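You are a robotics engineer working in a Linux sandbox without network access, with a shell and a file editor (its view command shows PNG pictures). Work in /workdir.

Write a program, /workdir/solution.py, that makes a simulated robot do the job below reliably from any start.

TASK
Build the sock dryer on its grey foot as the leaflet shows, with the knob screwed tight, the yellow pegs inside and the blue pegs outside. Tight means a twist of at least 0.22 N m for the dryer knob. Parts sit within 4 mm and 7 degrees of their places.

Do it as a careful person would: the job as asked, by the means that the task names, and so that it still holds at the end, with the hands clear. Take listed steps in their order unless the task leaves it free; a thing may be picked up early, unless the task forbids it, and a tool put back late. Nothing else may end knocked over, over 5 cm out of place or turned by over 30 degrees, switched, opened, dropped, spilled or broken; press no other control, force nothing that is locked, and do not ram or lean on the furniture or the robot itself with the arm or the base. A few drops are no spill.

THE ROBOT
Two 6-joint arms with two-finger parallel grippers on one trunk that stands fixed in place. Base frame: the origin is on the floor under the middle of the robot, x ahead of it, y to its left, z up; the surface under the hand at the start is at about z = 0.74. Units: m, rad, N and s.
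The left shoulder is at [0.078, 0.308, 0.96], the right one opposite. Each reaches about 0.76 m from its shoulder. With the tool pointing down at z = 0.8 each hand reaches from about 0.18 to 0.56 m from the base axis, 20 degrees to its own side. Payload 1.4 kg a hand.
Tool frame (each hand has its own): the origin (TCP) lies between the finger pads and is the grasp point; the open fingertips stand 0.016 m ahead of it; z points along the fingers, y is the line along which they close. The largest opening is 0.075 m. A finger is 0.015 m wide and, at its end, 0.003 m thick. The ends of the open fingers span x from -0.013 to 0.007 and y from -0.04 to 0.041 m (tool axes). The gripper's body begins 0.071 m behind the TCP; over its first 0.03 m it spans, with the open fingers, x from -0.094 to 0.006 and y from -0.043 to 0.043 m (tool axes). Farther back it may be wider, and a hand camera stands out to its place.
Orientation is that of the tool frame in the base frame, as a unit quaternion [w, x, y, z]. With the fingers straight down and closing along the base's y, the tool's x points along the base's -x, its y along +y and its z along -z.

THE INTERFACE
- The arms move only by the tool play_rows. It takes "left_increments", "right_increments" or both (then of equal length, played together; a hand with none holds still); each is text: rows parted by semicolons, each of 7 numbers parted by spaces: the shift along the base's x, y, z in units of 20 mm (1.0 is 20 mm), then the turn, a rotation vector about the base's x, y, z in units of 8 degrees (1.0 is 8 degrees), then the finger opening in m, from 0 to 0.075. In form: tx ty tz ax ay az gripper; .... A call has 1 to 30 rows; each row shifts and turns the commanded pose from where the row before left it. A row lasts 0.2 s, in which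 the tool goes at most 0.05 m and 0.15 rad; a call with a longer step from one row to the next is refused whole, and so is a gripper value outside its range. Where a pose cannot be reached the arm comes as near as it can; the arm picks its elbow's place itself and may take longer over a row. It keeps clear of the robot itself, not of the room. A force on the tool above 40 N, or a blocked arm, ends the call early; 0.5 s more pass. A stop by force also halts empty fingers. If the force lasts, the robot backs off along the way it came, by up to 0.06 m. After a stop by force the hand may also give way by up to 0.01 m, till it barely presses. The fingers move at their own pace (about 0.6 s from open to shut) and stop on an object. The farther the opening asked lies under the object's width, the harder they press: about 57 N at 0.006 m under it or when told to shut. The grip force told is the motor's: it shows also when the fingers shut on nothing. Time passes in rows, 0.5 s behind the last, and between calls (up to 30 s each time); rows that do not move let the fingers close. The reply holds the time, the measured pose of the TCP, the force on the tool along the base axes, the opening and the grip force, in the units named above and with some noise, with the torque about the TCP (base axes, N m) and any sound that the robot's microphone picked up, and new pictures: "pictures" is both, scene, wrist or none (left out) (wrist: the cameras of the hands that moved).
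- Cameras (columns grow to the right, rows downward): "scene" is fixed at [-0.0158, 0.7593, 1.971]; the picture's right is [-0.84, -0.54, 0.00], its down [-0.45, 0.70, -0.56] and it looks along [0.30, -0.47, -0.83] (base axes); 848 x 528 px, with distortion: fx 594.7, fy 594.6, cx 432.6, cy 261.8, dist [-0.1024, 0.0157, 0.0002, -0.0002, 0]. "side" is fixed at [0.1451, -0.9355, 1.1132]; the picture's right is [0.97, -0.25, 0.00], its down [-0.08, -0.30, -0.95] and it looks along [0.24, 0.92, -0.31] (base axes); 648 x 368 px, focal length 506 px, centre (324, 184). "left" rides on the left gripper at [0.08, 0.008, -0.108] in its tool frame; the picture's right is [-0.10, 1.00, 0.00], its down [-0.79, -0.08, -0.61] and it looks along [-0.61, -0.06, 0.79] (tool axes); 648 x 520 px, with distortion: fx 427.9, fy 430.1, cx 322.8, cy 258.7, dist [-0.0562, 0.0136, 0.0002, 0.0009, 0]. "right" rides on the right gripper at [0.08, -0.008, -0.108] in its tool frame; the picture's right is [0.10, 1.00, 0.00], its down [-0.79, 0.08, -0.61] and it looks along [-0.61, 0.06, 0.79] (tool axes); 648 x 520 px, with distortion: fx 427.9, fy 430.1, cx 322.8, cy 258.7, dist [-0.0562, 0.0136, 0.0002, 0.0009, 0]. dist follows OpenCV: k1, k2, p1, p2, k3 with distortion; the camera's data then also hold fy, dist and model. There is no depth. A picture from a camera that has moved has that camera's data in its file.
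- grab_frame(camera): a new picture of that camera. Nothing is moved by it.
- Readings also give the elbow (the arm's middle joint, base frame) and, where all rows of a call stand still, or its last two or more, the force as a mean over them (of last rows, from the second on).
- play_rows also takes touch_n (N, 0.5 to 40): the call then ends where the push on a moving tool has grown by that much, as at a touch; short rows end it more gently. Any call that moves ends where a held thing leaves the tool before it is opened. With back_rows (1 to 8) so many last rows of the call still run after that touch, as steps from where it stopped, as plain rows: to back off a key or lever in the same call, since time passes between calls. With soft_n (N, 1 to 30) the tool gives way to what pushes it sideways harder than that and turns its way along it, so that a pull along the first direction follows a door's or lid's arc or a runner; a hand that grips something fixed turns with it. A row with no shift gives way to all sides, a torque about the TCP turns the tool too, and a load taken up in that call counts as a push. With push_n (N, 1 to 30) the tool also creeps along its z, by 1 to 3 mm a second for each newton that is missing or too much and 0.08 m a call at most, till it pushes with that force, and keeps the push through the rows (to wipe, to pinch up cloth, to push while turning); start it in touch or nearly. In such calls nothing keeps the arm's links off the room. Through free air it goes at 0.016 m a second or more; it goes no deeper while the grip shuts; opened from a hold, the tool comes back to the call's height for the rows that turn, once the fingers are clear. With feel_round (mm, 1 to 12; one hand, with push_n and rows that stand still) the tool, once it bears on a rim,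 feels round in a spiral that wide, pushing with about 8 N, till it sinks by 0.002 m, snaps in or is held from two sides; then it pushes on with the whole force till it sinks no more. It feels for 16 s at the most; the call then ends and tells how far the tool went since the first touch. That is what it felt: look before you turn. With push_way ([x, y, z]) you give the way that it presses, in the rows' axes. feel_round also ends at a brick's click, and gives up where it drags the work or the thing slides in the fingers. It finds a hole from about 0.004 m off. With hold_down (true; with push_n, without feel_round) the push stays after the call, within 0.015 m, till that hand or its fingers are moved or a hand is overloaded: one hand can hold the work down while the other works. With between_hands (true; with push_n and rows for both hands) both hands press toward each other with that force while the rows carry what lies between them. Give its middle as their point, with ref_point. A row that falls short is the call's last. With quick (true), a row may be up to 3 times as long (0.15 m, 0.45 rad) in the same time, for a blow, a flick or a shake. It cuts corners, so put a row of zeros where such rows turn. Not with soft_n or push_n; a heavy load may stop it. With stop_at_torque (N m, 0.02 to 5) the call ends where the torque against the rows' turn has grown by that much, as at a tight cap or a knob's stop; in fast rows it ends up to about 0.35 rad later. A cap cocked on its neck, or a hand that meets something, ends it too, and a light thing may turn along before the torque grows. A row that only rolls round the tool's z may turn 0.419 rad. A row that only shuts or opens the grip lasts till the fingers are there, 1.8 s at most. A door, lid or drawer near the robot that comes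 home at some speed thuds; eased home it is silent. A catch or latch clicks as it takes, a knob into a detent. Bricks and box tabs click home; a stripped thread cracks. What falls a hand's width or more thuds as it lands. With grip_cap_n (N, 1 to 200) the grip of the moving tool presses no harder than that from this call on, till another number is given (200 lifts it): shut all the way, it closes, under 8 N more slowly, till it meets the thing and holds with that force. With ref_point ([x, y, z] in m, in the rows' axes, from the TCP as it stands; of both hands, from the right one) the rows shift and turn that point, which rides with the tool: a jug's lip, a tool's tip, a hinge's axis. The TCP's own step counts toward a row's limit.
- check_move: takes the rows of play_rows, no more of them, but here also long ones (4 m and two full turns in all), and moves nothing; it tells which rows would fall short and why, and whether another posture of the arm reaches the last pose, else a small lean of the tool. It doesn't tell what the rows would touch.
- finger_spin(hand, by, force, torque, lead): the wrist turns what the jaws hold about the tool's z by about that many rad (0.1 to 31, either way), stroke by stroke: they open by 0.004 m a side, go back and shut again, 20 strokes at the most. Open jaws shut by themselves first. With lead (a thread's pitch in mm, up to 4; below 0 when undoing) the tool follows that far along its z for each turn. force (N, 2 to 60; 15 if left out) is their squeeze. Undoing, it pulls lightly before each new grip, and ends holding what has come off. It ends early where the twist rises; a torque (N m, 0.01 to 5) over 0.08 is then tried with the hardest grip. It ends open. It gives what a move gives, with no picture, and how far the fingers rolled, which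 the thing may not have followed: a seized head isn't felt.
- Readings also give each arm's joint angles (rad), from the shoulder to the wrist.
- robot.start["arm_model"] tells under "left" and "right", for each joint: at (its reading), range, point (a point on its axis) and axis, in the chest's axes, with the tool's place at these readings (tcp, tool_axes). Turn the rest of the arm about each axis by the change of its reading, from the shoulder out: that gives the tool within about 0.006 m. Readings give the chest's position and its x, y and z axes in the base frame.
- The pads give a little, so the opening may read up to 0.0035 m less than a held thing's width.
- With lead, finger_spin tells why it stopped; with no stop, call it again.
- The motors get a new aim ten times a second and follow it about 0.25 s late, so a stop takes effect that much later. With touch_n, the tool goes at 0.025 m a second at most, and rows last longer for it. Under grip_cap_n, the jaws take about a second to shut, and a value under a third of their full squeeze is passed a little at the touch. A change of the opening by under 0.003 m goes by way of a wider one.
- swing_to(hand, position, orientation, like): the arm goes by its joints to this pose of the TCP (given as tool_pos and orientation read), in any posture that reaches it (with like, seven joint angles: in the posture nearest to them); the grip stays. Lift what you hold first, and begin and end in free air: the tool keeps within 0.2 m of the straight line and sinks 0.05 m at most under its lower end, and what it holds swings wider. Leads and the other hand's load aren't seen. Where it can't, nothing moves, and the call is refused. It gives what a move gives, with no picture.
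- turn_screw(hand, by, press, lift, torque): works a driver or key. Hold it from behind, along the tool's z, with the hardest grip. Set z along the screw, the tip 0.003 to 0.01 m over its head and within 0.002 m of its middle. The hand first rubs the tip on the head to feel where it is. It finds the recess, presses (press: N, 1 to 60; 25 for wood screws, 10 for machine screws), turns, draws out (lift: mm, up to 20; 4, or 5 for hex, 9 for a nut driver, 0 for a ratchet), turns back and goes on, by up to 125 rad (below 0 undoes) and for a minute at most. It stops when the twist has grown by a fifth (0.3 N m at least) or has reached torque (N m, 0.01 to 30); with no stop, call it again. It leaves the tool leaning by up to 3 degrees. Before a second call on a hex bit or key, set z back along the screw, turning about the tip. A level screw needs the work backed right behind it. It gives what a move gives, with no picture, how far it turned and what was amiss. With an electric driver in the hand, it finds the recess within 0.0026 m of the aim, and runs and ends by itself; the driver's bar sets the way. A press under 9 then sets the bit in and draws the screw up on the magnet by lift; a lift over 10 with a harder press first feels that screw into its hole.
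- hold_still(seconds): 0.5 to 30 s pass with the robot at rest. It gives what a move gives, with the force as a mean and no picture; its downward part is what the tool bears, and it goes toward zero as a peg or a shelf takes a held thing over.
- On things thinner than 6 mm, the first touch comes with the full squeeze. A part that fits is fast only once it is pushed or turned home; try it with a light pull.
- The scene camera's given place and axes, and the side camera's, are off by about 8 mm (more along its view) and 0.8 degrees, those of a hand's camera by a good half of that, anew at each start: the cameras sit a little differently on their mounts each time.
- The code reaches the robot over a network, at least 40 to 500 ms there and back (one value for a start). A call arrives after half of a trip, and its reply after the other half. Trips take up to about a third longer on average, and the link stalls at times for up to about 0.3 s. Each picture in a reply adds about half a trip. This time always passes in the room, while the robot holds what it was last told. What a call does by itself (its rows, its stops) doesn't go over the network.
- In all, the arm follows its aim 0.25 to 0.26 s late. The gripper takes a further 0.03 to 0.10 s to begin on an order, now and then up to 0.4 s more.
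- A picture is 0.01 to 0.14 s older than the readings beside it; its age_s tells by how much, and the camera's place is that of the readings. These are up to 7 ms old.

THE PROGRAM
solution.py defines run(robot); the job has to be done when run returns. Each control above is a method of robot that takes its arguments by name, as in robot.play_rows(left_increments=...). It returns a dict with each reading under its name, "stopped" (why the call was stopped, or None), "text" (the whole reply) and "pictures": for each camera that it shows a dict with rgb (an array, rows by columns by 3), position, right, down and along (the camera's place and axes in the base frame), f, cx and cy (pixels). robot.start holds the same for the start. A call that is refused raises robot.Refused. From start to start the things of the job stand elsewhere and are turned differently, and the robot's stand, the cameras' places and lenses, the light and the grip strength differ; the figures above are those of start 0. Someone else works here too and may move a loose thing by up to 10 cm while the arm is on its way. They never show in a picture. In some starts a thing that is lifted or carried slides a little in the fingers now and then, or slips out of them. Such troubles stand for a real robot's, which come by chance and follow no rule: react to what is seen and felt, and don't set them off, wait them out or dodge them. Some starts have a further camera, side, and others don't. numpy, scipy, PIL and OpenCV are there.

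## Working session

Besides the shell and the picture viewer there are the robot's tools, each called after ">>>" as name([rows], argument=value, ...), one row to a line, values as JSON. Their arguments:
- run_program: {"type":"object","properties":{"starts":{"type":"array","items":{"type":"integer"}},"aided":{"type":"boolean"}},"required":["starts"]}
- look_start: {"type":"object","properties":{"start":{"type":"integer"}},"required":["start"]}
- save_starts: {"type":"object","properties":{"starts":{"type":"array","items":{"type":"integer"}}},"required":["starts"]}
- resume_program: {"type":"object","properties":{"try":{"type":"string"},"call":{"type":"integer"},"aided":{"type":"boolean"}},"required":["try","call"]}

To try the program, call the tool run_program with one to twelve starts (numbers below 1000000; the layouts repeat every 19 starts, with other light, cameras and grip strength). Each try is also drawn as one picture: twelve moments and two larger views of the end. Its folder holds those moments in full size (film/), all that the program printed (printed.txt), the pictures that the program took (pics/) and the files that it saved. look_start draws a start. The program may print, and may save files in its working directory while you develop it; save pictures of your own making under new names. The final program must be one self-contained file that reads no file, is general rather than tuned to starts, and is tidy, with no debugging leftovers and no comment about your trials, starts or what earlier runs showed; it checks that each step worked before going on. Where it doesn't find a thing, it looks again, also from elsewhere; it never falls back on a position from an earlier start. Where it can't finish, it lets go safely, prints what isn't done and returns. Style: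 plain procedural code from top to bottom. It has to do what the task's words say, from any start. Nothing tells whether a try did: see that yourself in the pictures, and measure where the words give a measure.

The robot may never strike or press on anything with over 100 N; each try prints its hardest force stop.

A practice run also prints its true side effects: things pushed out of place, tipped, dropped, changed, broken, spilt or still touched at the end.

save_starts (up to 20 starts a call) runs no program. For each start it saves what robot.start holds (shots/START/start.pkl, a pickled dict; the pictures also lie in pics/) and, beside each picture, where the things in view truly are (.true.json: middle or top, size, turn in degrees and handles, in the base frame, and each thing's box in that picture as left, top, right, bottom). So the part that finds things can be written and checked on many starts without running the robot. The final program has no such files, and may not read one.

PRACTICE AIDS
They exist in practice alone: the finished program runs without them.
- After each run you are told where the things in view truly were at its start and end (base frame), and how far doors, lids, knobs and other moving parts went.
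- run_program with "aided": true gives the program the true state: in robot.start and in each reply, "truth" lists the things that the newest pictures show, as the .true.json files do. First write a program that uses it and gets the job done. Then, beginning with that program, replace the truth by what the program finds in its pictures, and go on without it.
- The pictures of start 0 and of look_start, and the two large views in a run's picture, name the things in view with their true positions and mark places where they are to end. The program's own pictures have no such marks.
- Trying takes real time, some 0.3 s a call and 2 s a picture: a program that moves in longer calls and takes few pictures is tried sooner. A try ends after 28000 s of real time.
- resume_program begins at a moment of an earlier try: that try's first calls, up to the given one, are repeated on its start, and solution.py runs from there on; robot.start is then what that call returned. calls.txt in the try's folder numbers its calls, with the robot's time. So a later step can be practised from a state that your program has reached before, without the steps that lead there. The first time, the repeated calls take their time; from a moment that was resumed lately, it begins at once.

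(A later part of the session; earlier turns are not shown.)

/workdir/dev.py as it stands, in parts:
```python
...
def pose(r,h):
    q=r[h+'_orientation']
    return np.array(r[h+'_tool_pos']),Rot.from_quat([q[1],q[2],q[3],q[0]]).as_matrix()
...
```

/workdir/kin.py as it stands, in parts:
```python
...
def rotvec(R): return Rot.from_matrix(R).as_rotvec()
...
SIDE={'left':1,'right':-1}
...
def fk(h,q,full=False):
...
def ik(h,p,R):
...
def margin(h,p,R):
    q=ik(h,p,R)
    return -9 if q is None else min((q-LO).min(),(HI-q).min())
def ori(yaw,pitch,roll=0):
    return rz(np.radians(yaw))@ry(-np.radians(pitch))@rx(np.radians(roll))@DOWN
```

```bash
cd /workdir; cat eng.py models.py dev.py
```

```text
import numpy as np, cv2
from kin import *
def pose(R=np.eye(3),p=(0,0,0)):
    T=np.eye(4);T[:3,:3]=R;T[:3,3]=p;return T
def inv(T): return pose(T[:3,:3].T,-T[:3,:3].T@T[:3,3])
def xf(T,P): return np.asarray(P)@T[:3,:3].T+T[:3,3]
def delta(x): return pose(rot(x[3:]),x[:3])
def twist(T): return np.r_[T[:3,3],rotvec(T[:3,:3])]
def unit(v): v=np.asarray(v,float); return v/np.maximum(np.linalg.norm(v,axis=-1,keepdims=True),1e-12)
def campose_of(p):
    return pose(Rot.from_matrix(np.array([p['right'],p['down'],p['along']]).T).as_matrix(),p['position'])
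def project(p,X):
    z=np.maximum(X[...,2],1e-4);x=X[...,0]/z;y=X[...,1]/z
    k1,k2,p1,p2,_=p.get('dist',(0,)*5);r2=np.minimum(x*x+y*y,2.0);s=1+k1*r2+k2*r2*r2
    return np.stack([p['f']*(x*s+2*p1*x*y+p2*(r2+2*x*x))+p['cx'],p.get('fy',p['f'])*(y*s+p1*(r2+2*y*y)+2*p2*x*y)+p['cy']],-1)
def rays(p,uv):
    K=np.array([[p['f'],0,p['cx']],[0,p.get('fy',p['f']),p['cy']],[0,0,1.]])
    n=cv2.undistortPoints(np.array(uv,float).reshape(-1,1,2),K,np.array(p.get('dist',np.zeros(5)),float)).reshape(-1,2)
    return np.c_[n,np.ones(len(n))]
# edge rows: P(3) T(3) A(3) B(3) rad  kind(0 convex,1 round side,2 concave) id
UP=np.array([0,0,1.])
def line(a,b,A,B,rad=0,kind=0,n=None,gap=2.5):
    a,b=np.array(a,float),np.array(b,float);L=np.linalg.norm(b-a)
    n=n or max(2,int(round(L/gap)))
    s=(np.arange(n)+.5)/n
    m=min(1.0/L,0.2);s=m+(1-2*m)*s
    return np.c_[a+s[:,None]*(b-a),np.tile(np.r_[unit(b-a),unit(A),unit(B),rad,kind],(n,1))]
def circle(r,z,A,B,n,rad=0,kind=0):
    a=(np.arange(n)+.5)*2*np.pi/n;o=np.c_[np.cos(a),np.sin(a),0*a]
    return np.c_[o*r+UP*z,-o[:,1],o[:,0],0*a,unit(o*A[0]+UP*A[1]),unit(o*B[0]+UP*B[1]),0*a+rad,0*a+kind]
def sides(r,z0,z1,n):
    return np.vstack([line([0,0,z0],[0,0,z1],[s,0,0],[s,0,0],r,1,n) for s in(1,-1)])
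CORN=np.array([[1,1],[-1,1],[-1,-1],[1,-1.]]);FACE=np.array([[0,1,0],[-1,0,0],[0,-1,0],[1,0,0.]])
def rect(c,hx,hy,z): return np.c_[CORN*[hx,hy]+c,[z]*4]
def hole(c,hx,hy,z,up=1,n=5):
    q=rect(c,hx,hy,z);return np.vstack([line(q[i],q[(i+1)%4],UP*up,-FACE[i],n=n) for i in range(4)])
def stack(c,levels,rad=0,ends=(0,0),ns=None,gap=2.5):
    """rectangular sections (hx,hy,z) from the bottom up; ends: 0 convex, 2 concave, None left out"""
    Q=[rect(c,hx-rad,hy-rad,z) for hx,hy,z in levels];out=[]
    N=[[unit(np.cross(Q[k][(i+1)%4]-Q[k][i],Q[k+1][i]-Q[k][i])) for i in range(4)] for k in range(len(Q)-1)]
    for i in range(4):
        j=(i+1)%4
        for k in range(len(N)):
            out.append(line(Q[k][i],Q[k+1][i],N[k][i],N[k][i-1],rad,n=ns and ns[2][k],gap=gap))
        for e,k,s in((ends[0],0,-1),(ends[1],-1,1)):
            if e is not None:
                d=-UP*s*rad*(e==0)
                out.append(line(Q[k][i]+d,Q[k][j]+d,N[k][i],UP*s*(1 if e==0 else -1),rad,e,n=ns and ns[i%2],gap=gap))
    return np.vstack(out)
def hull(P):
    from scipy.spatial import ConvexHull
    return np.unique(ConvexHull(np.array(P,float)).equations.round(6),axis=0)
def box(c,hx,hy,z0,z1): return hull(np.r_[rect(c,hx,hy,z0),rect(c,hx,hy,z1)])
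def drum(r,z0,z1,n=20):
    a=np.arange(n)*2*np.pi/n;return hull(np.vstack([np.c_[r*np.cos(a),r*np.sin(a),0*a+z] for z in(z0,z1)]))
def part(edges,solids):
    E=np.vstack([np.c_[e,np.full(len(e),i)] for i,e in enumerate(edges)]);E[:,[0,1,2,12]]/=1000
    return dict(E=E,solids=[s*[1,1,1,.001] for s in solids])
def hidden(c,X,solids,grow=-0.0003):
    d=X-c;out=np.zeros(len(X),bool);L=np.linalg.norm(d,axis=1)
    for s in solids:
        a=s[:,:3]@c+s[:,3]-grow;b=d@s[:,:3].T
        b=np.where(np.abs(b)<1e-12,1e-12,b);t=-a/b
        t0=np.where(b<0,t,0).max(1);t1=np.where(b>0,t,9).min(1)
        out|=(t0<t1)&(t0<1-0.001/L)&(t1>0)
    return out
def contour(m,T):
    """visible edge points of model m, T: part in camera"""
    E=m['E'];c=inv(T)[:3,3];P,Tn,A,B,rad,kind=E[:,:3],E[:,3:6],E[:,6:9],E[:,9:12],E[:,12],E[:,13]
    v=unit(c-P);a=(A*v).sum(1);b=(B*v).sum(1)
    n=unit(np.cross(Tn,v));sg=np.where(kind==1,A[:,0],np.sign((n*(A+B)).sum(1)));n=n*sg[:,None]
    w=unit(v-Tn*(v*Tn).sum(1)[:,None]);s=np.clip(rad/np.maximum(((c-P)*w).sum(1),1e-4),0,.9)[:,None]
    crease=(a>0)&(b>0)&(kind!=1)
    X=P+rad[:,None]*np.where(crease[:,None],unit(A+B),n*np.sqrt(1-s*s)+w*s)
    ok=(kind==1)|np.where(kind==2,np.minimum(a,b)>0.12,np.maximum(a,b)>0.12)
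    ok&=np.abs((v*Tn).sum(1))<0.97
    return X,Tn,n,crease,ok,c
def prep(p):
    if 'lab' not in p:
        g=np.sqrt(p['rgb'].astype(np.float32)/255+0.01)*100
        l=g.mean(2);p['lab']=cv2.GaussianBlur(np.dstack([l,1.5*(g[...,0]-g[...,1]),1.5*((g[...,0]+g[...,1])/2-g[...,2])]),(0,0),0.6)
    return p['lab']
def visible(p,m,T,others=()):
    X,Tn,n,crease,ok,c=contour(m,T)
    Xc=xf(T,X);uv=project(p,Xc);H,W=p['rgb'].shape[:2]
    ok&=(Xc[:,2]>0.02)&(uv[:,0]>3)&(uv[:,0]<W-4)&(uv[:,1]>3)&(uv[:,1]<H-4)
    i=np.nonzero(ok)[0];i=i[~hidden(c,X[i],m['solids'])]
    for m2,T2,grow in others:
        Ti=inv(T2);i=i[~hidden(Ti[:3,3],xf(Ti,Xc[i]),m2['solids'],grow)]
    if 'mask' in p: i=i[~p['mask'][uv[i,1].round().astype(int),uv[i,0].round().astype(int)]]
    t=unit(project(p,xf(T,X[i]+1e-4*Tn[i]))-uv[i]);nn=np.c_[t[:,1],-t[:,0]]
    nn*=np.where(((project(p,xf(T,X[i]+1e-4*n[i]))-uv[i])*nn).sum(1)<0,-1,1)[:,None]
    return i,X[i],uv[i],nn,crease[i]
def profiles(p,uv,nn,L):
    s=np.arange(-L-1.5,L+1.6,0.5);t=np.c_[-nn[:,1],nn[:,0]];acc=0
    for k in(-1.5,0,1.5):
        q=(uv[:,None]+k*t[:,None]+s[None,:,None]*nn[:,None]).astype(np.float32)
        acc=acc+cv2.remap(prep(p),q[...,0],q[...,1],cv2.INTER_LINEAR,borderMode=cv2.BORDER_REPLICATE)/3
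    return s[1:-1],np.linalg.norm(acc[:,2:]-acc[:,:-2],axis=2)
def measure(p,uv,nn,L):
    s,g=profiles(p,uv,nn,L)
    peak=(g[:,1:-1]>=g[:,2:])&(g[:,1:-1]>g[:,:-2])
    sc=np.where(peak,np.sqrt(g[:,1:-1])*np.exp(-0.5*(s[1:-1]/(0.6*L))**2),0)
    k=sc.argmax(1)+1;r=np.arange(len(k));a,b,c=g[r,k-1],g[r,k],g[r,k+1]
    d=s[k]+0.5*0.5*(a-c)/np.minimum(a-2*b+c,-1e-6)
    w=np.clip((b-0.5)/2.0,0,1)*(sc.max(1)>0)
    return np.where(w>0,d,0),w
def fit(x,views,prior,spans=(8,6,4,3,2,2),sigma=0.7):
    """views(x) -> list of (pic, model, T, others)"""
    x=np.array(x,float);I=np.eye(len(x))*1e-6
    for L in spans:
        V=views(x);obs=[]
        for p,m,T,oth in V:
            i,X,uv,nn,cr=visible(p,m,T,oth)
            d,w=measure(p,uv,nn,L) if len(i) else (np.zeros(0),np.zeros(0))
            obs.append((X,uv+nn*d[:,None],nn,w*np.where(cr,0.6,1),i))
        res=lambda x:np.concatenate([((project(v[0],xf(v[2],o[0]))-o[1])*o[2]).sum(1) for v,o in zip(views(x),obs)])
        w0=np.concatenate([o[3] for o in obs]);r=res(x);q=prior(x)
        J=np.array([(res(x+e)-r)/1e-6 for e in I]).T;Q=np.array([(prior(x+e)-q)/1e-6 for e in I]).T
        dx=np.zeros(len(x))
        for it in range(4):
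            w=w0/(1+((r+J@dx)/(0.25*L))**2)**(1 if it<2 else 2)/sigma**2/4
            H=J.T@(J*w[:,None])+Q.T@Q+np.eye(len(x))*1e-3
            dx=-np.linalg.solve(H,J.T@(w*r)+Q.T@q)
        x=x+dx
    r=res(x);good=(np.abs(r)<1.0)&(w0>0.15)
    return x,dict(good=good.sum(),n=len(r),rms=np.sqrt((r[good]**2).mean()) if good.any() else 9,cov=np.linalg.inv(H),obs=obs,r=r,w=w0)
def coarse(p,m,Ts,R,others=()):
    """best image shift within R px for each candidate pose"""
    if 'dirs' not in p:
        lab=cv2.GaussianBlur(prep(p),(0,0),0.8);gx=cv2.Sobel(lab,-1,1,0,scale=1/8);gy=cv2.Sobel(lab,-1,0,1,scale=1/8);D=[]
        tot=np.sqrt((gx*gx+gy*gy).sum(2))
        for a in np.arange(12)*np.pi/12:
            g=np.linalg.norm(gx*np.float32(np.cos(a))+gy*np.float32(np.sin(a)),axis=2)
            g=(g/(tot+1e-3))**8*tot/(tot+1.0)
            if 'mask' in p: g[p['mask']]=0.2
            D.append(np.pad(cv2.GaussianBlur(g,(0,0),1.0),100))
        p['dirs']=D
    best=(-1,)
    for T in Ts:
        i,X,uv,nn,cr=visible(p,m,T,others)
        if len(i)<10: continue
        k=np.round(np.arctan2(nn[:,1],nn[:,0])*12/np.pi).astype(int)%12;u=uv.round().astype(int)+100
        S=sum(p['dirs'][a][y-R:y+R+1,x-R:x+R+1] for a,(x,y) in zip(k,u))/(len(i)+10)
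        y,x=np.unravel_index(S.argmax(),S.shape)
        if S[y,x]>best[0]:
            c=xf(T,X.mean(0));c2=rays(p,project(p,c)+[x-R,y-R])[0]*c[2]
            best=(S[y,x],pose(p=c2-c)@T)
    return best
def draw(p,items,sc=2,flip=True):
    im=cv2.resize((255*(p['rgb'][...,::-1]/255.)**0.75).astype(np.uint8),None,fx=sc,fy=sc,interpolation=cv2.INTER_CUBIC)
    for m,T,oth in items:
        i,X,uv,nn,cr=visible(p,m,T,oth)
        for u,c in zip(uv,cr): cv2.circle(im,tuple((((u+.5)*sc-.5)*16).astype(int)),14,(0,200,255) if c else (0,0,255),-1,cv2.LINE_AA,4)
    return im
def fitdims(buildf,dims,free,views,spans=(6,4,3,3,2,2),psig=(.01,.05),dsig=3.0,verbose=True):
    """views: list of [pic,T,others]; refines dims and every view's pose"""
    dims=dict(dims);d0=dict(dims);n=len(free);X0=np.zeros((len(views),6))
    for L in spans:
        m=buildf(**dims);ms=[buildf(**{**dims,k:dims[k]+1e-3}) for k in free]
        assert all(len(a['E'])==len(m['E']) for a in ms)
        N=n+6*len(views);H=np.zeros((N,N));g=np.zeros(N);rs=[]
        for vi,(p,T,oth) in enumerate(views):
            i,X,uv,nn,cr=visible(p,m,T,oth);d,w=measure(p,uv,nn,L);w=w/(1+(d/(.3*L))**2)**2*np.where(cr,.6,1)/.5**2/4
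            J=np.zeros((len(i),N));f=lambda X,T:((project(p,xf(T,X))-uv)*nn).sum(1)
            for k,a in enumerate(ms): J[:,k]=f(contour(a,T)[0][i],T)/1e-3
            for k in range(6): J[:,n+6*vi+k]=f(X,T@delta(np.eye(6)[k]*1e-6))/1e-6
            H+=J.T@(J*w[:,None]);g+=J.T@(w*d);rs.append(d[(np.abs(d)<1)])
        pr=np.r_[[dsig]*n,np.tile(np.repeat(psig,3),len(views))]**-2.
        dx=np.linalg.solve(H+np.diag(pr),g-pr*np.r_[[dims[k]-d0[k] for k in free],X0.ravel()])
        for k,v in zip(free,dx): dims[k]+=v
        X0+=dx[n:].reshape(-1,6)
        for vi,v in enumerate(views): v[1]=v[1]@delta(dx[n+6*vi:n+6*vi+6])
    sd=np.sqrt(np.diag(np.linalg.inv(H+np.diag(pr))))
    if verbose: print(' '.join('%s=%.2f(%.2f)'%(k,dims[k],s) for k,s in zip(free,sd)),'rms %.2f'%np.concatenate(rs).std(),len(np.concatenate(rs)))
    return dims
from eng import *
DIM=dict(
foot=dict(R=70,h=18,rb=17,H=52,s=8.3,e=3),
dish=dict(R=118.5,Ri=115.6,hr=14,Rf=106.6,hf=3,ro=23.1,ri=17.8,H=26),
hub=dict(R=28,H=22,c=6.3,pr=18,px=3.9,py=4.9),
arm=dict(x0=-8,ln=109,w=9,t=10,a=3.6,b=4.5,L=20,c=4,tip=1.8,tipy=2.5,s1=43,s2=83,sx=8.4,sy=4.9,e=3),
post=dict(w=8,h1=178,nw=6,h2=196,c=2,ct=4.8,sr=3.9,H=214),
peg=dict(hx=11,hy=7,h=12,e=2.5,bx=7.5,by=4,L=54,c=14,tx=3.5,ty=3),
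knob=dict(R=20,h=11,R2=19.3,h2=13.5,H=16),
)
def foot(R,h,rb,H,s,e):
    return part([circle(R-e,h-e,(1,0),(0,1),90,e),circle(R,0,(1,0),(0,-1),90),circle(rb,H,(1,0),(0,1),40),sides(rb,h,H,10),circle(rb,h,(1,0),(0,1),30,kind=2),hole((0,0),s,s,H,n=7)],[drum(R-e,0,h),drum(rb,h,H)])
def dish(R,Ri,hr,Rf,hf,ro,ri,H):
    return part([circle(R,hr,(1,-.6),(0,1),140),circle(Ri,hr,(-1,.6),(0,1),100),circle(Rf,hf,(-1,.6),(0,1),100,kind=2),circle(ro,H,(1,0),(0,1),50),circle(ri,H,(-1,0),(0,1),40),circle(ro,hf,(1,0),(0,1),40,kind=2),sides(ro,hf,H,6)],[drum(ro,hf,H)])
def hub(R,H,c,pr,px,py):
    return part([circle(R,H,(1,0),(0,1),60),circle(R,0,(1,0),(0,-1),60),sides(R,0,H,8),hole((0,0),c,c,H)]+[hole((s*pr,0),px,py,H,n=4) for s in(1,-1)]+[hole((0,s*pr),py,px,H,n=4) for s in(1,-1)],[drum(R,0,H)])
def arm(x0,ln,w,t,a,b,L,c,tip,tipy,s1,s2,sx,sy,e):
    ed=[];x1=x0+ln
    for z,u in((0,-1),(t,1)):
        for s in(1,-1): ed.append(line([x0+e,s*w,z],[x1-e,s*w,z],UP*u,[0,s,0],n=30))
        for x,s in((x0,-1),(x1,1)): ed.append(line([x,-w+e,z],[x,w-e,z],UP*u,[s,0,0],n=5))
        ed+=[hole((k,0),sx,sy,z,u) for k in(s1,s2)]
    for x,s in((x0+e,-1),(x1-e,1)):
        for k in(1,-1): ed.append(line([x,k*(w-e),0],[x,k*(w-e),t],[s,0,0],[0,k,0],e,n=4))
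    ed.append(stack((0,0),[(tip,tipy,-L),(a,b,c-L),(a,b,0)],ends=(0,None),ns=(2,2,(2,6))))
    return part(ed,[box(((x0+x1)/2,0),(x1-x0)/2-1,w,0,t),box((0,0),a,b,c-L,0)])
def post(w,h1,nw,h2,c,ct,sr,H):
    return part([stack((0,0),[(w,w,0),(w,w,h1)],ns=(5,5,(50,))),stack((0,0),[(nw,nw,h1),(nw,nw,h2-c),(ct,ct,h2)],ends=(None,0),ns=(4,4,(6,1))),sides(sr,h2,H,7),circle(sr-.5,H,(1,0),(0,1),8)],[box((0,0),w,w,0,h1),box((0,0),nw,nw,h1,h2-c),drum(sr,h2,H)])
def peghead(hx,hy,h,e,**k):
    return part([stack((0,0),[(hx,hy,0),(hx,hy,h)],e,ns=(8,5,(4,)))],[box((0,0),hx-e/2,hy-e/2,e/2,h-e/2)])
def knob(R,h,R2,h2,H):
    return part([circle(R,0,(1,0),(0,-1),50),sides(R,0,h,4),circle(R2,h2,(1,0),(.3,1),50)],[drum(R2,0,h2)])
BUILD=dict(foot=foot,dish=dish,hub=hub,arm=arm,post=post,peg=peghead,knob=knob)
def build(n,**kw): return BUILD[n](**{**DIM[n],**kw})
def gripmask(pics):
    m=np.max([cv2.GaussianBlur(p['rgb'].max(2),(0,0),1) for p in pics],0)
    sd=np.min([p['rgb'].max(2) for p in pics],0)
    return m
from kin import *
import pickle, cv2
np.set_printoptions(precision=2,suppress=True,linewidth=200)
def pose(r,h):
    q=r[h+'_orientation']
    return np.array(r[h+'_tool_pos']),Rot.from_quat([q[1],q[2],q[3],q[0]]).as_matrix()
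class Dev:
    def __init__(s,robot):
        s.robot=robot; s.r=robot.start; s.cmd={h:pose(robot.start,h) for h in SIDE}; s.g={h:0.075 for h in SIDE}; s.log=[]
    def go(s,h,p,R,g=None,pic='none',step=0.03,wait=2,tag='',quiet=False,**kw):
        if g is not None: s.g[h]=g
        g=s.g[h]
        p=np.array(p,float)
        if margin(h,p,R)<0: print('UNREACHABLE',tag,p); return None
        p0,R0=s.cmd[h]
        d=p-p0; w=rotvec(R@R0.T)
        n=min(30-wait,int(max(np.linalg.norm(d)/step,np.linalg.norm(w)/0.12))+1)
        row=' '.join('%.5f'%v for v in [*(d/n/0.02),*(w/n/np.radians(8)),g])
        r=s.robot.play_rows(**{h+'_increments':';'.join([row]*n+['0 0 0 0 0 0 %f'%g]*wait)},pictures=pic,**kw)
        s.cmd[h]=(p,R); s.r=r
        pp,RR=pose(r,h)
        if not quiet: print(tag,h,'err',(pp-p)*1000,np.degrees(rotvec(RR@R.T)),'F',r.get(h+'_mean force',r[h+'_ft_force']),'w',r[h+'_gripper_width'],r['stopped'])
        if r['stopped']: s.cmd[h]=(pp,RR)
        s.keep(r,tag,h)
        return r
    def keep(s,r,tag,h=None):
        d={k:v for k,v in r.items()}; d['tag']=tag; d['h']=h; d['cmd']=dict(s.cmd)
        s.log.append(d)
        for c,pc in (r.get('pictures') or {}).items():
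            if tag: cv2.imwrite(f'my_{tag}_{c}.png',pc['rgb'][:,:,::-1])
    def save(s): pickle.dump(s.log,open('log.pkl','wb'))
def campose(h,cam,yaw,look):
    """tool pose with camera at cam, tool pitch 'look'"""
    R=ori(yaw,look); return np.array(cam)-R@[0.08,0.008*SIDE[h],-0.108],R
def lookat(h,t,d,yaw,pitch,up=0.0,roll=0):
    R=ori(yaw,pitch,roll); c=np.array([0.08,0.008*SIDE[h],-0.108]); al=np.array([-0.61,-0.06*SIDE[h],0.79]); dn=np.array([-0.79,-0.08*SIDE[h],-0.61])
    v=al-up*dn; v/=np.linalg.norm(v)
    return np.array(t)-R@(c+d*v),R
def exact(D,h,p,R,n=3,**kw):
    p=np.array(p,float);c=p.copy();Rc=R
    D.go(h,c,Rc,quiet=True,**kw)
    for i in range(n):
        pp,RR=pose(D.r,h)
        if np.linalg.norm(pp-p)<0.001: break
        c=c+(p-pp);Rc=R@RR.T@Rc
        D.go(h,c,Rc,quiet=True)
```

```bash
cd /workdir; cat cal3.py; cat sheet.py; cat solution.py; ls runs runs/006_start2 shots/2 shots/2/pics; cat geo.py | head -40
```

```text
from models import *
import pickle
from scipy.optimize import least_squares
np.set_printoptions(precision=2,suppress=True,linewidth=200)
log=pickle.load(open('runs/006_start2/log.pkl','rb'))
def mount(h):
    s=SIDE[h];al=unit([-0.61,-0.06*s,0.79]);return al
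def tool(r,h):
    q=r[h+'_orientation'];return pose(Rot.from_quat([q[1],q[2],q[3],q[0]]).as_matrix(),r[h+'_tool_pos'])
starts=[pickle.load(open(f'shots/{k}/start.pkl','rb')) for k in range(19)]
M={}
for h in SIDE:
    a=np.array([twist(inv(tool(s,h))@campose_of(s['pictures'][h])) for s in starts]);M[h]=delta(a.mean(0))
    print(h,a.mean(0)*1000,a.std(0)*1000,[ (s['pictures'][h]['f'],s['pictures'][h]['cx'],s['pictures'][h]['rgb'].shape[:2]) for s in starts[:4]])
pics={(r['tag'],r['h']):(r['pictures'][r['h']],r[r['h']+'_gripper_width']) for r in log if r['tag'].startswith('open')}
p,w=pics['open55','left']
un=lambda u:np.array([647-((u[0]+.5)/1.5-.5),519-((u[1]+.5)/1.5-.5)])
V={}
for n,a,b in[('tipo',(617,428),(344,450)),('knee',(668,343),(290,372)),('sh',(853,135),(92,185)),('top',(877,80),(50,105)),('topi',(735,82),(204,98)),('pad',(709,141),(238,167)),('b0',(598,392),(355,410)),('b1',(595,300),(347,320)),('b2',(595,70),(313,92))]:
    f=lambda v:np.r_[project(p,xf(inv(M['left']),[v[0],-w/2-v[1],v[2]]))-un(a),project(p,xf(inv(M['left']),[v[0],w/2+v[1],v[2]]))-un(b)]
    r=least_squares(f,[0,0,0.],x_scale=1e-3);V[n]=r.x*1000;print(n,V[n],r.fun)
def finger(w,s,d):
    ed=[]
    for k in(1,-1):
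        P=lambda x,t,z:[x,k*s*(w/2+t),z]
        o=[P(d['x0'],d['t0'],d['z0']),P(d['x1'],d['t1'],d['z1']),P(d['x2'],d['t2'],d['z2']),P(d['x3'],d['t3'],d['z3'])]
        N=[1,0,0];O=[0,k*s,0]
        ed+=[line(o[0],o[1],N,N,n=14),line(o[1],o[2],N,N,n=20)]
        if k==-1: ed+=[line(o[2],o[3],N,N,n=6),line(o[3],P(d['x3'],d['t3']-12,d['z3']),N,N,n=6)]
        ed.append(line(P(d['x0'],d['t0']-3,d['z0']),P(d['x0'],d['t0']+1,d['z0']),N,N,n=3))
        b=[P(d['xb0'],0,d['zb0']),P(d['xb1'],0,d['zb1']),P(d['xb2'],0,d['zb2']),P(d['xb3'],0,d['zb3'])]
        ed+=[line(b[i],b[i+1],N,N,n=n) for i,n in enumerate((4,10,12))]
    return part(ed,[])
if __name__=='__main__':
    d={}
    for i,n in enumerate(('tipo','knee','sh','top')): d['x%d'%i],d['t%d'%i],d['z%d'%i]=V[n]
    d['xb0'],d['zb0']=V['tipo'][0]-1,V['tipo'][2]
    for i,n in enumerate(('b0','b1','b2')): d['xb%d'%(i+1)],_,d['zb%d'%(i+1)]=V[n]
    groups=[[h,[(pics[k][0],pics[k][1]) for k in pics if k[1]==h and pics[k][1]>.01]] for h in SIDE]+[[h,[(s['pictures'][h],s[h+'_gripper_width'])]] for s in starts for h in SIDE]
    for g in groups:
        h=g[0];p,w=g[1][0];m=finger(w*1000,SIDE[h],d);T=inv(M[h])
        sc,T=coarse(p,m,[pose(p=[0,0,z])@T for z in np.arange(-.012,.0121,.001)],40)
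        T0=inv(M[h])
        x,info=fit(twist(inv(T0)@T),lambda x:[(p,finger(w*1000,SIDE[h],d),T0@delta(x),()) for p,w in g[1][:1]],lambda x:twist(T0@delta(x)@M[h])/[.004,.004,.005,.006,.006,.006])
        g.append(twist(T0@delta(x)@M[h]))
    keys=list(d);n=len(keys);d0=dict(d)
    for L in(5,4,3,3,2,2,2,2):
        N=n+6*len(groups);H=np.zeros((N,N));gr=np.zeros(N);rs=[]
        for gi,(h,ps,x) in enumerate(groups):
            T=delta(x)@inv(M[h])
            for p,w in ps:
                m=finger(w*1000,SIDE[h],d);i,X,uv,nn,cr=visible(p,m,T);dd,ww=measure(p,uv,nn,L);ww=ww/(1+(dd/(.3*L))**2)**2
                J=np.zeros((len(i),N));f=lambda X,T:((project(p,xf(T,X))-uv)*nn).sum(1)
                for k,key in enumerate(keys): J[:,k]=f(finger(w*1000,SIDE[h],{**d,key:d[key]+1e-3})['E'][i,:3],T)/1e-3
                for k in range(6): J[:,n+6*gi+k]=f(X,delta(x+np.eye(6)[k]*1e-6)@inv(M[h]))/1e-6
                H+=J.T@(J*ww[:,None]);gr+=J.T@(ww*dd);rs.append(dd)
        pr=np.r_[[4.]*n,np.tile([.003,.003,.004,.005,.005,.005],len(groups))]**-2.
        dx=np.linalg.solve(H+np.diag(pr),gr-pr*np.r_[[d[k]-d0[k] for k in keys],np.ravel([g[2] for g in groups])])
        for k,v in zip(keys,dx): d[k]+=v
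        for gi,g in enumerate(groups): g[2]=g[2]+dx[n+6*gi:n+6*gi+6]
    print({k:round(float(v),2) for k,v in d.items()});print('good',np.array([(np.abs(r)<.7).mean() for r in rs]))
    X=np.array([g[2] for g in groups])*1000;print(X[:6],X.mean(0),X.std(0))
    pickle.dump((d,groups[0][2],groups[1][2],M),open('cal3.pkl','wb'))
    ims=[draw(g[1][k][0],[(finger(g[1][k][1]*1000,SIDE[g[0]],d),delta(g[2])@inv(M[g[0]]),())],1)[::-1,::-1][:360] for g,k in((groups[0],1),(groups[1],3),(groups[9],0))]
    cv2.imwrite('v/a.png',np.hstack(ims))
import cv2,numpy as np,glob,sys
# usage: sheet.py out cols scale files...
out,cols,sc=sys.argv[1],int(sys.argv[2]),float(sys.argv[3])
ims=[]
for f in sys.argv[4:]:
    im=cv2.imread(f)
    if im.shape[:2]==(520,648): im=im[::-1,::-1].copy()
    im=cv2.resize(im,None,fx=sc,fy=sc,interpolation=cv2.INTER_AREA if sc<1 else cv2.INTER_CUBIC)
    cv2.putText(im,f.split('/')[-1][:-4],(5,15),0,0.5,(0,255,255),1); ims.append(im)
H=max(i.shape[0] for i in ims);W=max(i.shape[1] for i in ims)
ims=[cv2.copyMakeBorder(i,0,H-i.shape[0],0,W-i.shape[1],0) for i in ims]
while len(ims)%cols: ims.append(ims[0]*0)
cv2.imwrite(out,np.vstack([np.hstack(ims[i:i+cols]) for i in range(0,len(ims),cols)]))
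import sys; sys.path.insert(0,'/workdir')
from dev import *
def run(robot):
    D=Dev(robot)
    L='left';Rr='right'
    def tr(n): return [(t['centre'],t['yaw'],t['tilt']) for t in D.r['truth'] if n in t['name']]
    D.go(Rr,[0.3,-0.3,0.95],ori(0,20),g=0.075,quiet=True)
    R=ori(-30,10);off=np.array([0.001,0.004,0.005])
    D.go(L,[0.455,0.062,0.86],R,quiet=True)
    c=np.array(tr('foot')[0][0]);c[2]=0.779;c+=off
    D.go(L,c+[0,0,0.06],R,quiet=True)
    exact(D,L,c,R)
    D.go(L,*D.cmd[L],g=0.02,wait=6,pic='wrist',tag='f1')
    for k in range(1,7):
        r=D.go(L,c+[0,0,0.012*k],R);print(tr('foot'))
    R=ori(-75,10)
    D.go(L,[0.36,0.09,0.84],R,step=0.01);print(tr('foot'))
    D.go(L,[0.36,0.09,0.775],R,step=0.005);print(tr('foot'))
    D.go(L,*D.cmd[L],g=0.075,wait=6)
    D.go(L,[0.36,0.09,0.88],R,quiet=True)
    R=ori(15,60)
    D.go(L,[0.42,0.24,0.92],R,quiet=True)
    c=np.array(tr('post')[0][0])+off;c[2]=0.87
    D.go(L,c+[-0.06,-0.016,0.01],R,quiet=True)
    exact(D,L,c,R,step=0.01)
    D.go(L,*D.cmd[L],g=0.0,wait=6,pic='wrist',tag='p1')
    D.go(L,c+[0,0,0.08],R,step=0.005,pic='wrist',tag='p2');print(tr('post'))
    D.go(L,[0.5,0.06,0.95],ori(-20,60),step=0.01,pic='wrist',tag='p3');print(tr('post'))
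    R=ori(-12,25);c=np.array([0.477,-0.18,0.818])-[0.001,0.003,0.0035]
    D.go(Rr,c+[0,0,0.05],R,g=0.04,quiet=True)
    exact(D,Rr,c,R,step=0.01)
    D.go(Rr,*D.cmd[Rr],g=0.0,wait=6,pic='wrist',tag='g1')
    D.go(Rr,c+[0,0,0.09],R,step=0.005,pic='wrist',tag='g2');print(tr('peg')[2])
    t=np.array(tr('post')[0][0])-[0,0,0.1]
    D.go(Rr,*lookat(Rr,t,0.19,50,50,0.35),pic='wrist',tag='pb1')
    D.go(Rr,*lookat(Rr,t,0.19,70,45,0.35),pic='wrist',tag='pb2')
    D.go(Rr,[0.4,-0.1,0.9],ori(30,40),pic='wrist',tag='g3')
    c=np.array(tr('post')[0][0])
    D.save()
runs:
002_start2
003_start2
004_start2
005_start2
006_start2
007_start2

runs/006_start2:
calls.txt
film
film.png
log.pkl
my_f0_left.png
my_f1_left.png
my_gback_right.png
my_gside_right.png
my_open00_left.png
my_open00_right.png
my_open18_left.png
my_open18_right.png
my_open36_left.png
my_open36_right.png
my_open55_left.png
my_open55_right.png
my_open75_left.png
my_open75_right.png
pics
printed.txt
solution.py

shots/2:
pics
start.pkl

shots/2/pics:
000_left.json
000_left.png
000_left.true.json
000_right.json
000_right.png
000_right.true.json
000_scene.json
000_scene.png
000_scene.true.json
000_side.json
000_side.png
000_side.true.json
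import numpy as np, cv2, json, pickle
def ray(p,uv):
    K=np.array([[p['f'],0,p['cx']],[0,p.get('fy',p['f']),p['cy']],[0,0,1.]])
    n=cv2.undistortPoints(np.array(uv,float).reshape(-1,1,2),K,np.array(p.get('dist',np.zeros(5)),float)).reshape(-1,2)
    return n[:,:1]*np.array(p['right'])+n[:,1:]*np.array(p['down'])+np.array(p['along'])
def onz(p,uv,z):
    d=ray(p,uv); o=np.array(p['position'])
    return o+d*((z-o[2])/d[:,2:])
```

View /workdir/start0/pics/000_scene.png

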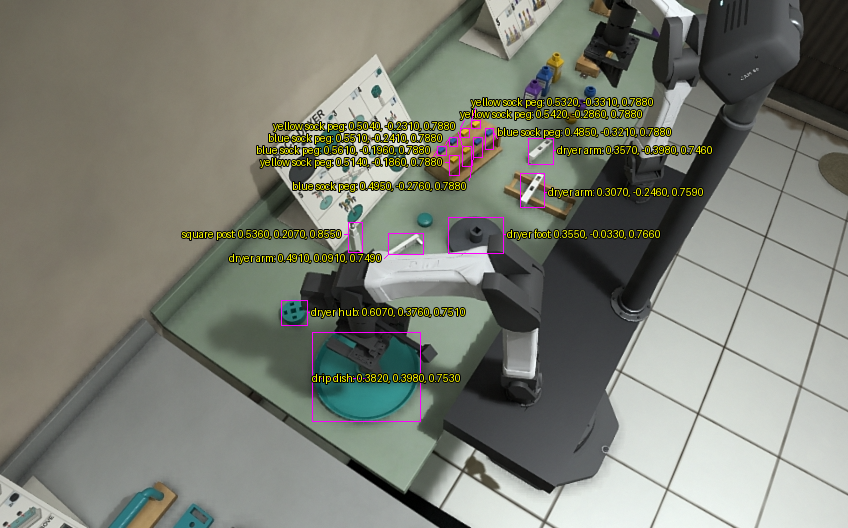

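```bash
cd /workdir; ls runs/004_start2 runs/005_start2 runs/007_start2 | tr '\n' ' '; python sheet.py v/a.png 3 0.8 runs/006_start2/my_open75_left.png runs/006_start2/my_open18_left.png runs/006_start2/my_open00_left.png runs/006_start2/my_gside_right.png runs/006_start2/my_gback_right.png runs/007_start2/my_g3_right.png
```

```text
runs/004_start2: calls.txt film film.png log.pkl my_all_left.png my_leaf1_left.png my_leaf2_left.png my_leaf4_left.png my_leaf5_left.png my_leaf8_left.png pics printed.txt solution.py  runs/005_start2: calls.txt film film.png log.pkl my_dish0_left.png my_dish1_left.png my_dish2_left.png my_dish3_left.png my_foot0_left.png my_foot2_left.png my_foot3_left.png my_foot4_left.png my_hub0_left.png my_hub1_left.png my_hub2_left.png my_hub3_left.png my_knob0_left.png my_knob1_left.png my_knob2_left.png my_pegs0_right.png my_pegs1_right.png my_pegs2_right.png my_pegs3_right.png my_postb0_left.png my_postb1_left.png my_postt0_left.png my_postt1_left.png my_postt2_left.png my_postu0_left.png my_rack0_right.png my_rack1_right.png my_rack2_right.png my_rack3_right.png my_side0_right.png my_side1_right.png my_side2_right.png my_side3_right.png my_side4_right.png pics printed.txt solution.py  runs/007_start2: calls.txt film film.png log.pkl my_f1_left.png my_g1_right.png my_g2_right.png my_g3_right.png my_p1_left.png my_p2_left.png my_p3_left.png my_pb1_right.png my_pb2_right.png pics printed.txt solution.py 
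```

View /workdir/v/a.png

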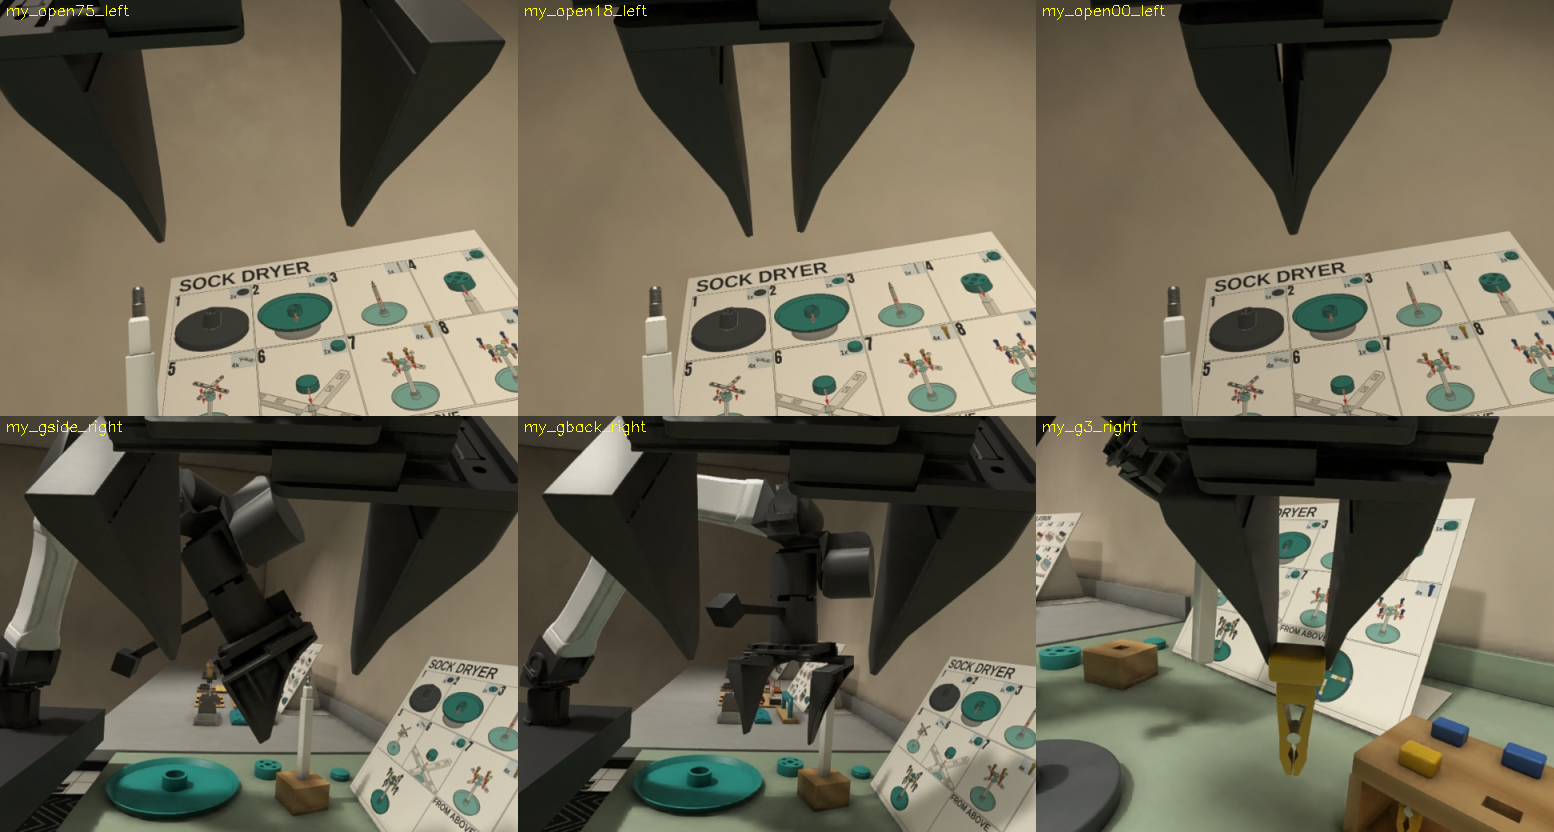

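```bash
cd /workdir; cat > solution.py <<'E'
import sys; sys.path.insert(0,'/workdir')
from dev import *
def run(robot):
    rng=np.random.default_rng(1)
    cmd={h:pose(robot.start,h) for h in SIDE};log=[dict(r={k:v for k,v in robot.start.items() if k!='pictures'},cmd=dict(cmd),kind='start')]
    def go(T,kind,step=0.03,wait=1):
        n=max(int(max(np.linalg.norm(T[h][0]-cmd[h][0])/step,np.linalg.norm(rotvec(T[h][1]@cmd[h][1].T))/0.12))+1 for h in SIDE);n=min(n,28)
        a={}
        for h in SIDE:
            if margin(h,*T[h])<0.02: print('unreach',h,T[h][0]);return
            row=' '.join('%.5f'%v for v in [*((T[h][0]-cmd[h][0])/n/.02),*(rotvec(T[h][1]@cmd[h][1].T)/n/np.radians(8)),.075])
            a[h+'_increments']=';'.join([row]*n+['0 0 0 0 0 0 0.075']*wait)
        r=robot.play_rows(**a,pictures='none');cmd.update(T)
        if r['stopped']: print(r['stopped'])
        log.append(dict(r=r,cmd=dict(cmd),kind=kind))
    for k,(x,y,z,yaw,pit) in enumerate([(.3,.3,.95,0,5),(.45,.3,1.03,0,35),(.33,.15,1.02,-45,30),(.3,.4,.9,30,0),(.4,.2,1.05,-80,40)]):
        B={h:(np.array([x,y*s,z]),ori(yaw*s,pit)) for h,s in SIDE.items()}
        go(B,'big')
        for i in range(16):
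            q={h:ik(h,*B[h])+rng.uniform(-1,1,6)*np.array([.025,.03,.035,.05,.05,.05]) for h in SIDE}
            go({h:fk(h,q[h]) for h in SIDE},'small',step=[0.03,0.004][i%2],wait=0)
            if i%8==0:
                r=robot.hold_still(seconds=2);log.append(dict(r=r,cmd=dict(cmd),kind='hold'))
    B={h:(np.array([.33,.25*s,1.0]),ori(-20*s,20)) for h,s in SIDE.items()}
    go(B,'big')
    q={h:ik(h,*B[h]) for h in SIDE}
    for i in range(50):
        for h in SIDE: q[h]=q[h]+(1 if (i//17)%2==0 else -1)*np.array([.0015,.002,.002,.003,.003,.003])
        go({h:fk(h,q[h]) for h in SIDE},'ramp',wait=0)
    print(log[-1]['r']['text'])
    pickle.dump(log,open('log.pkl','wb'))
E
```

```text
(no output)
```

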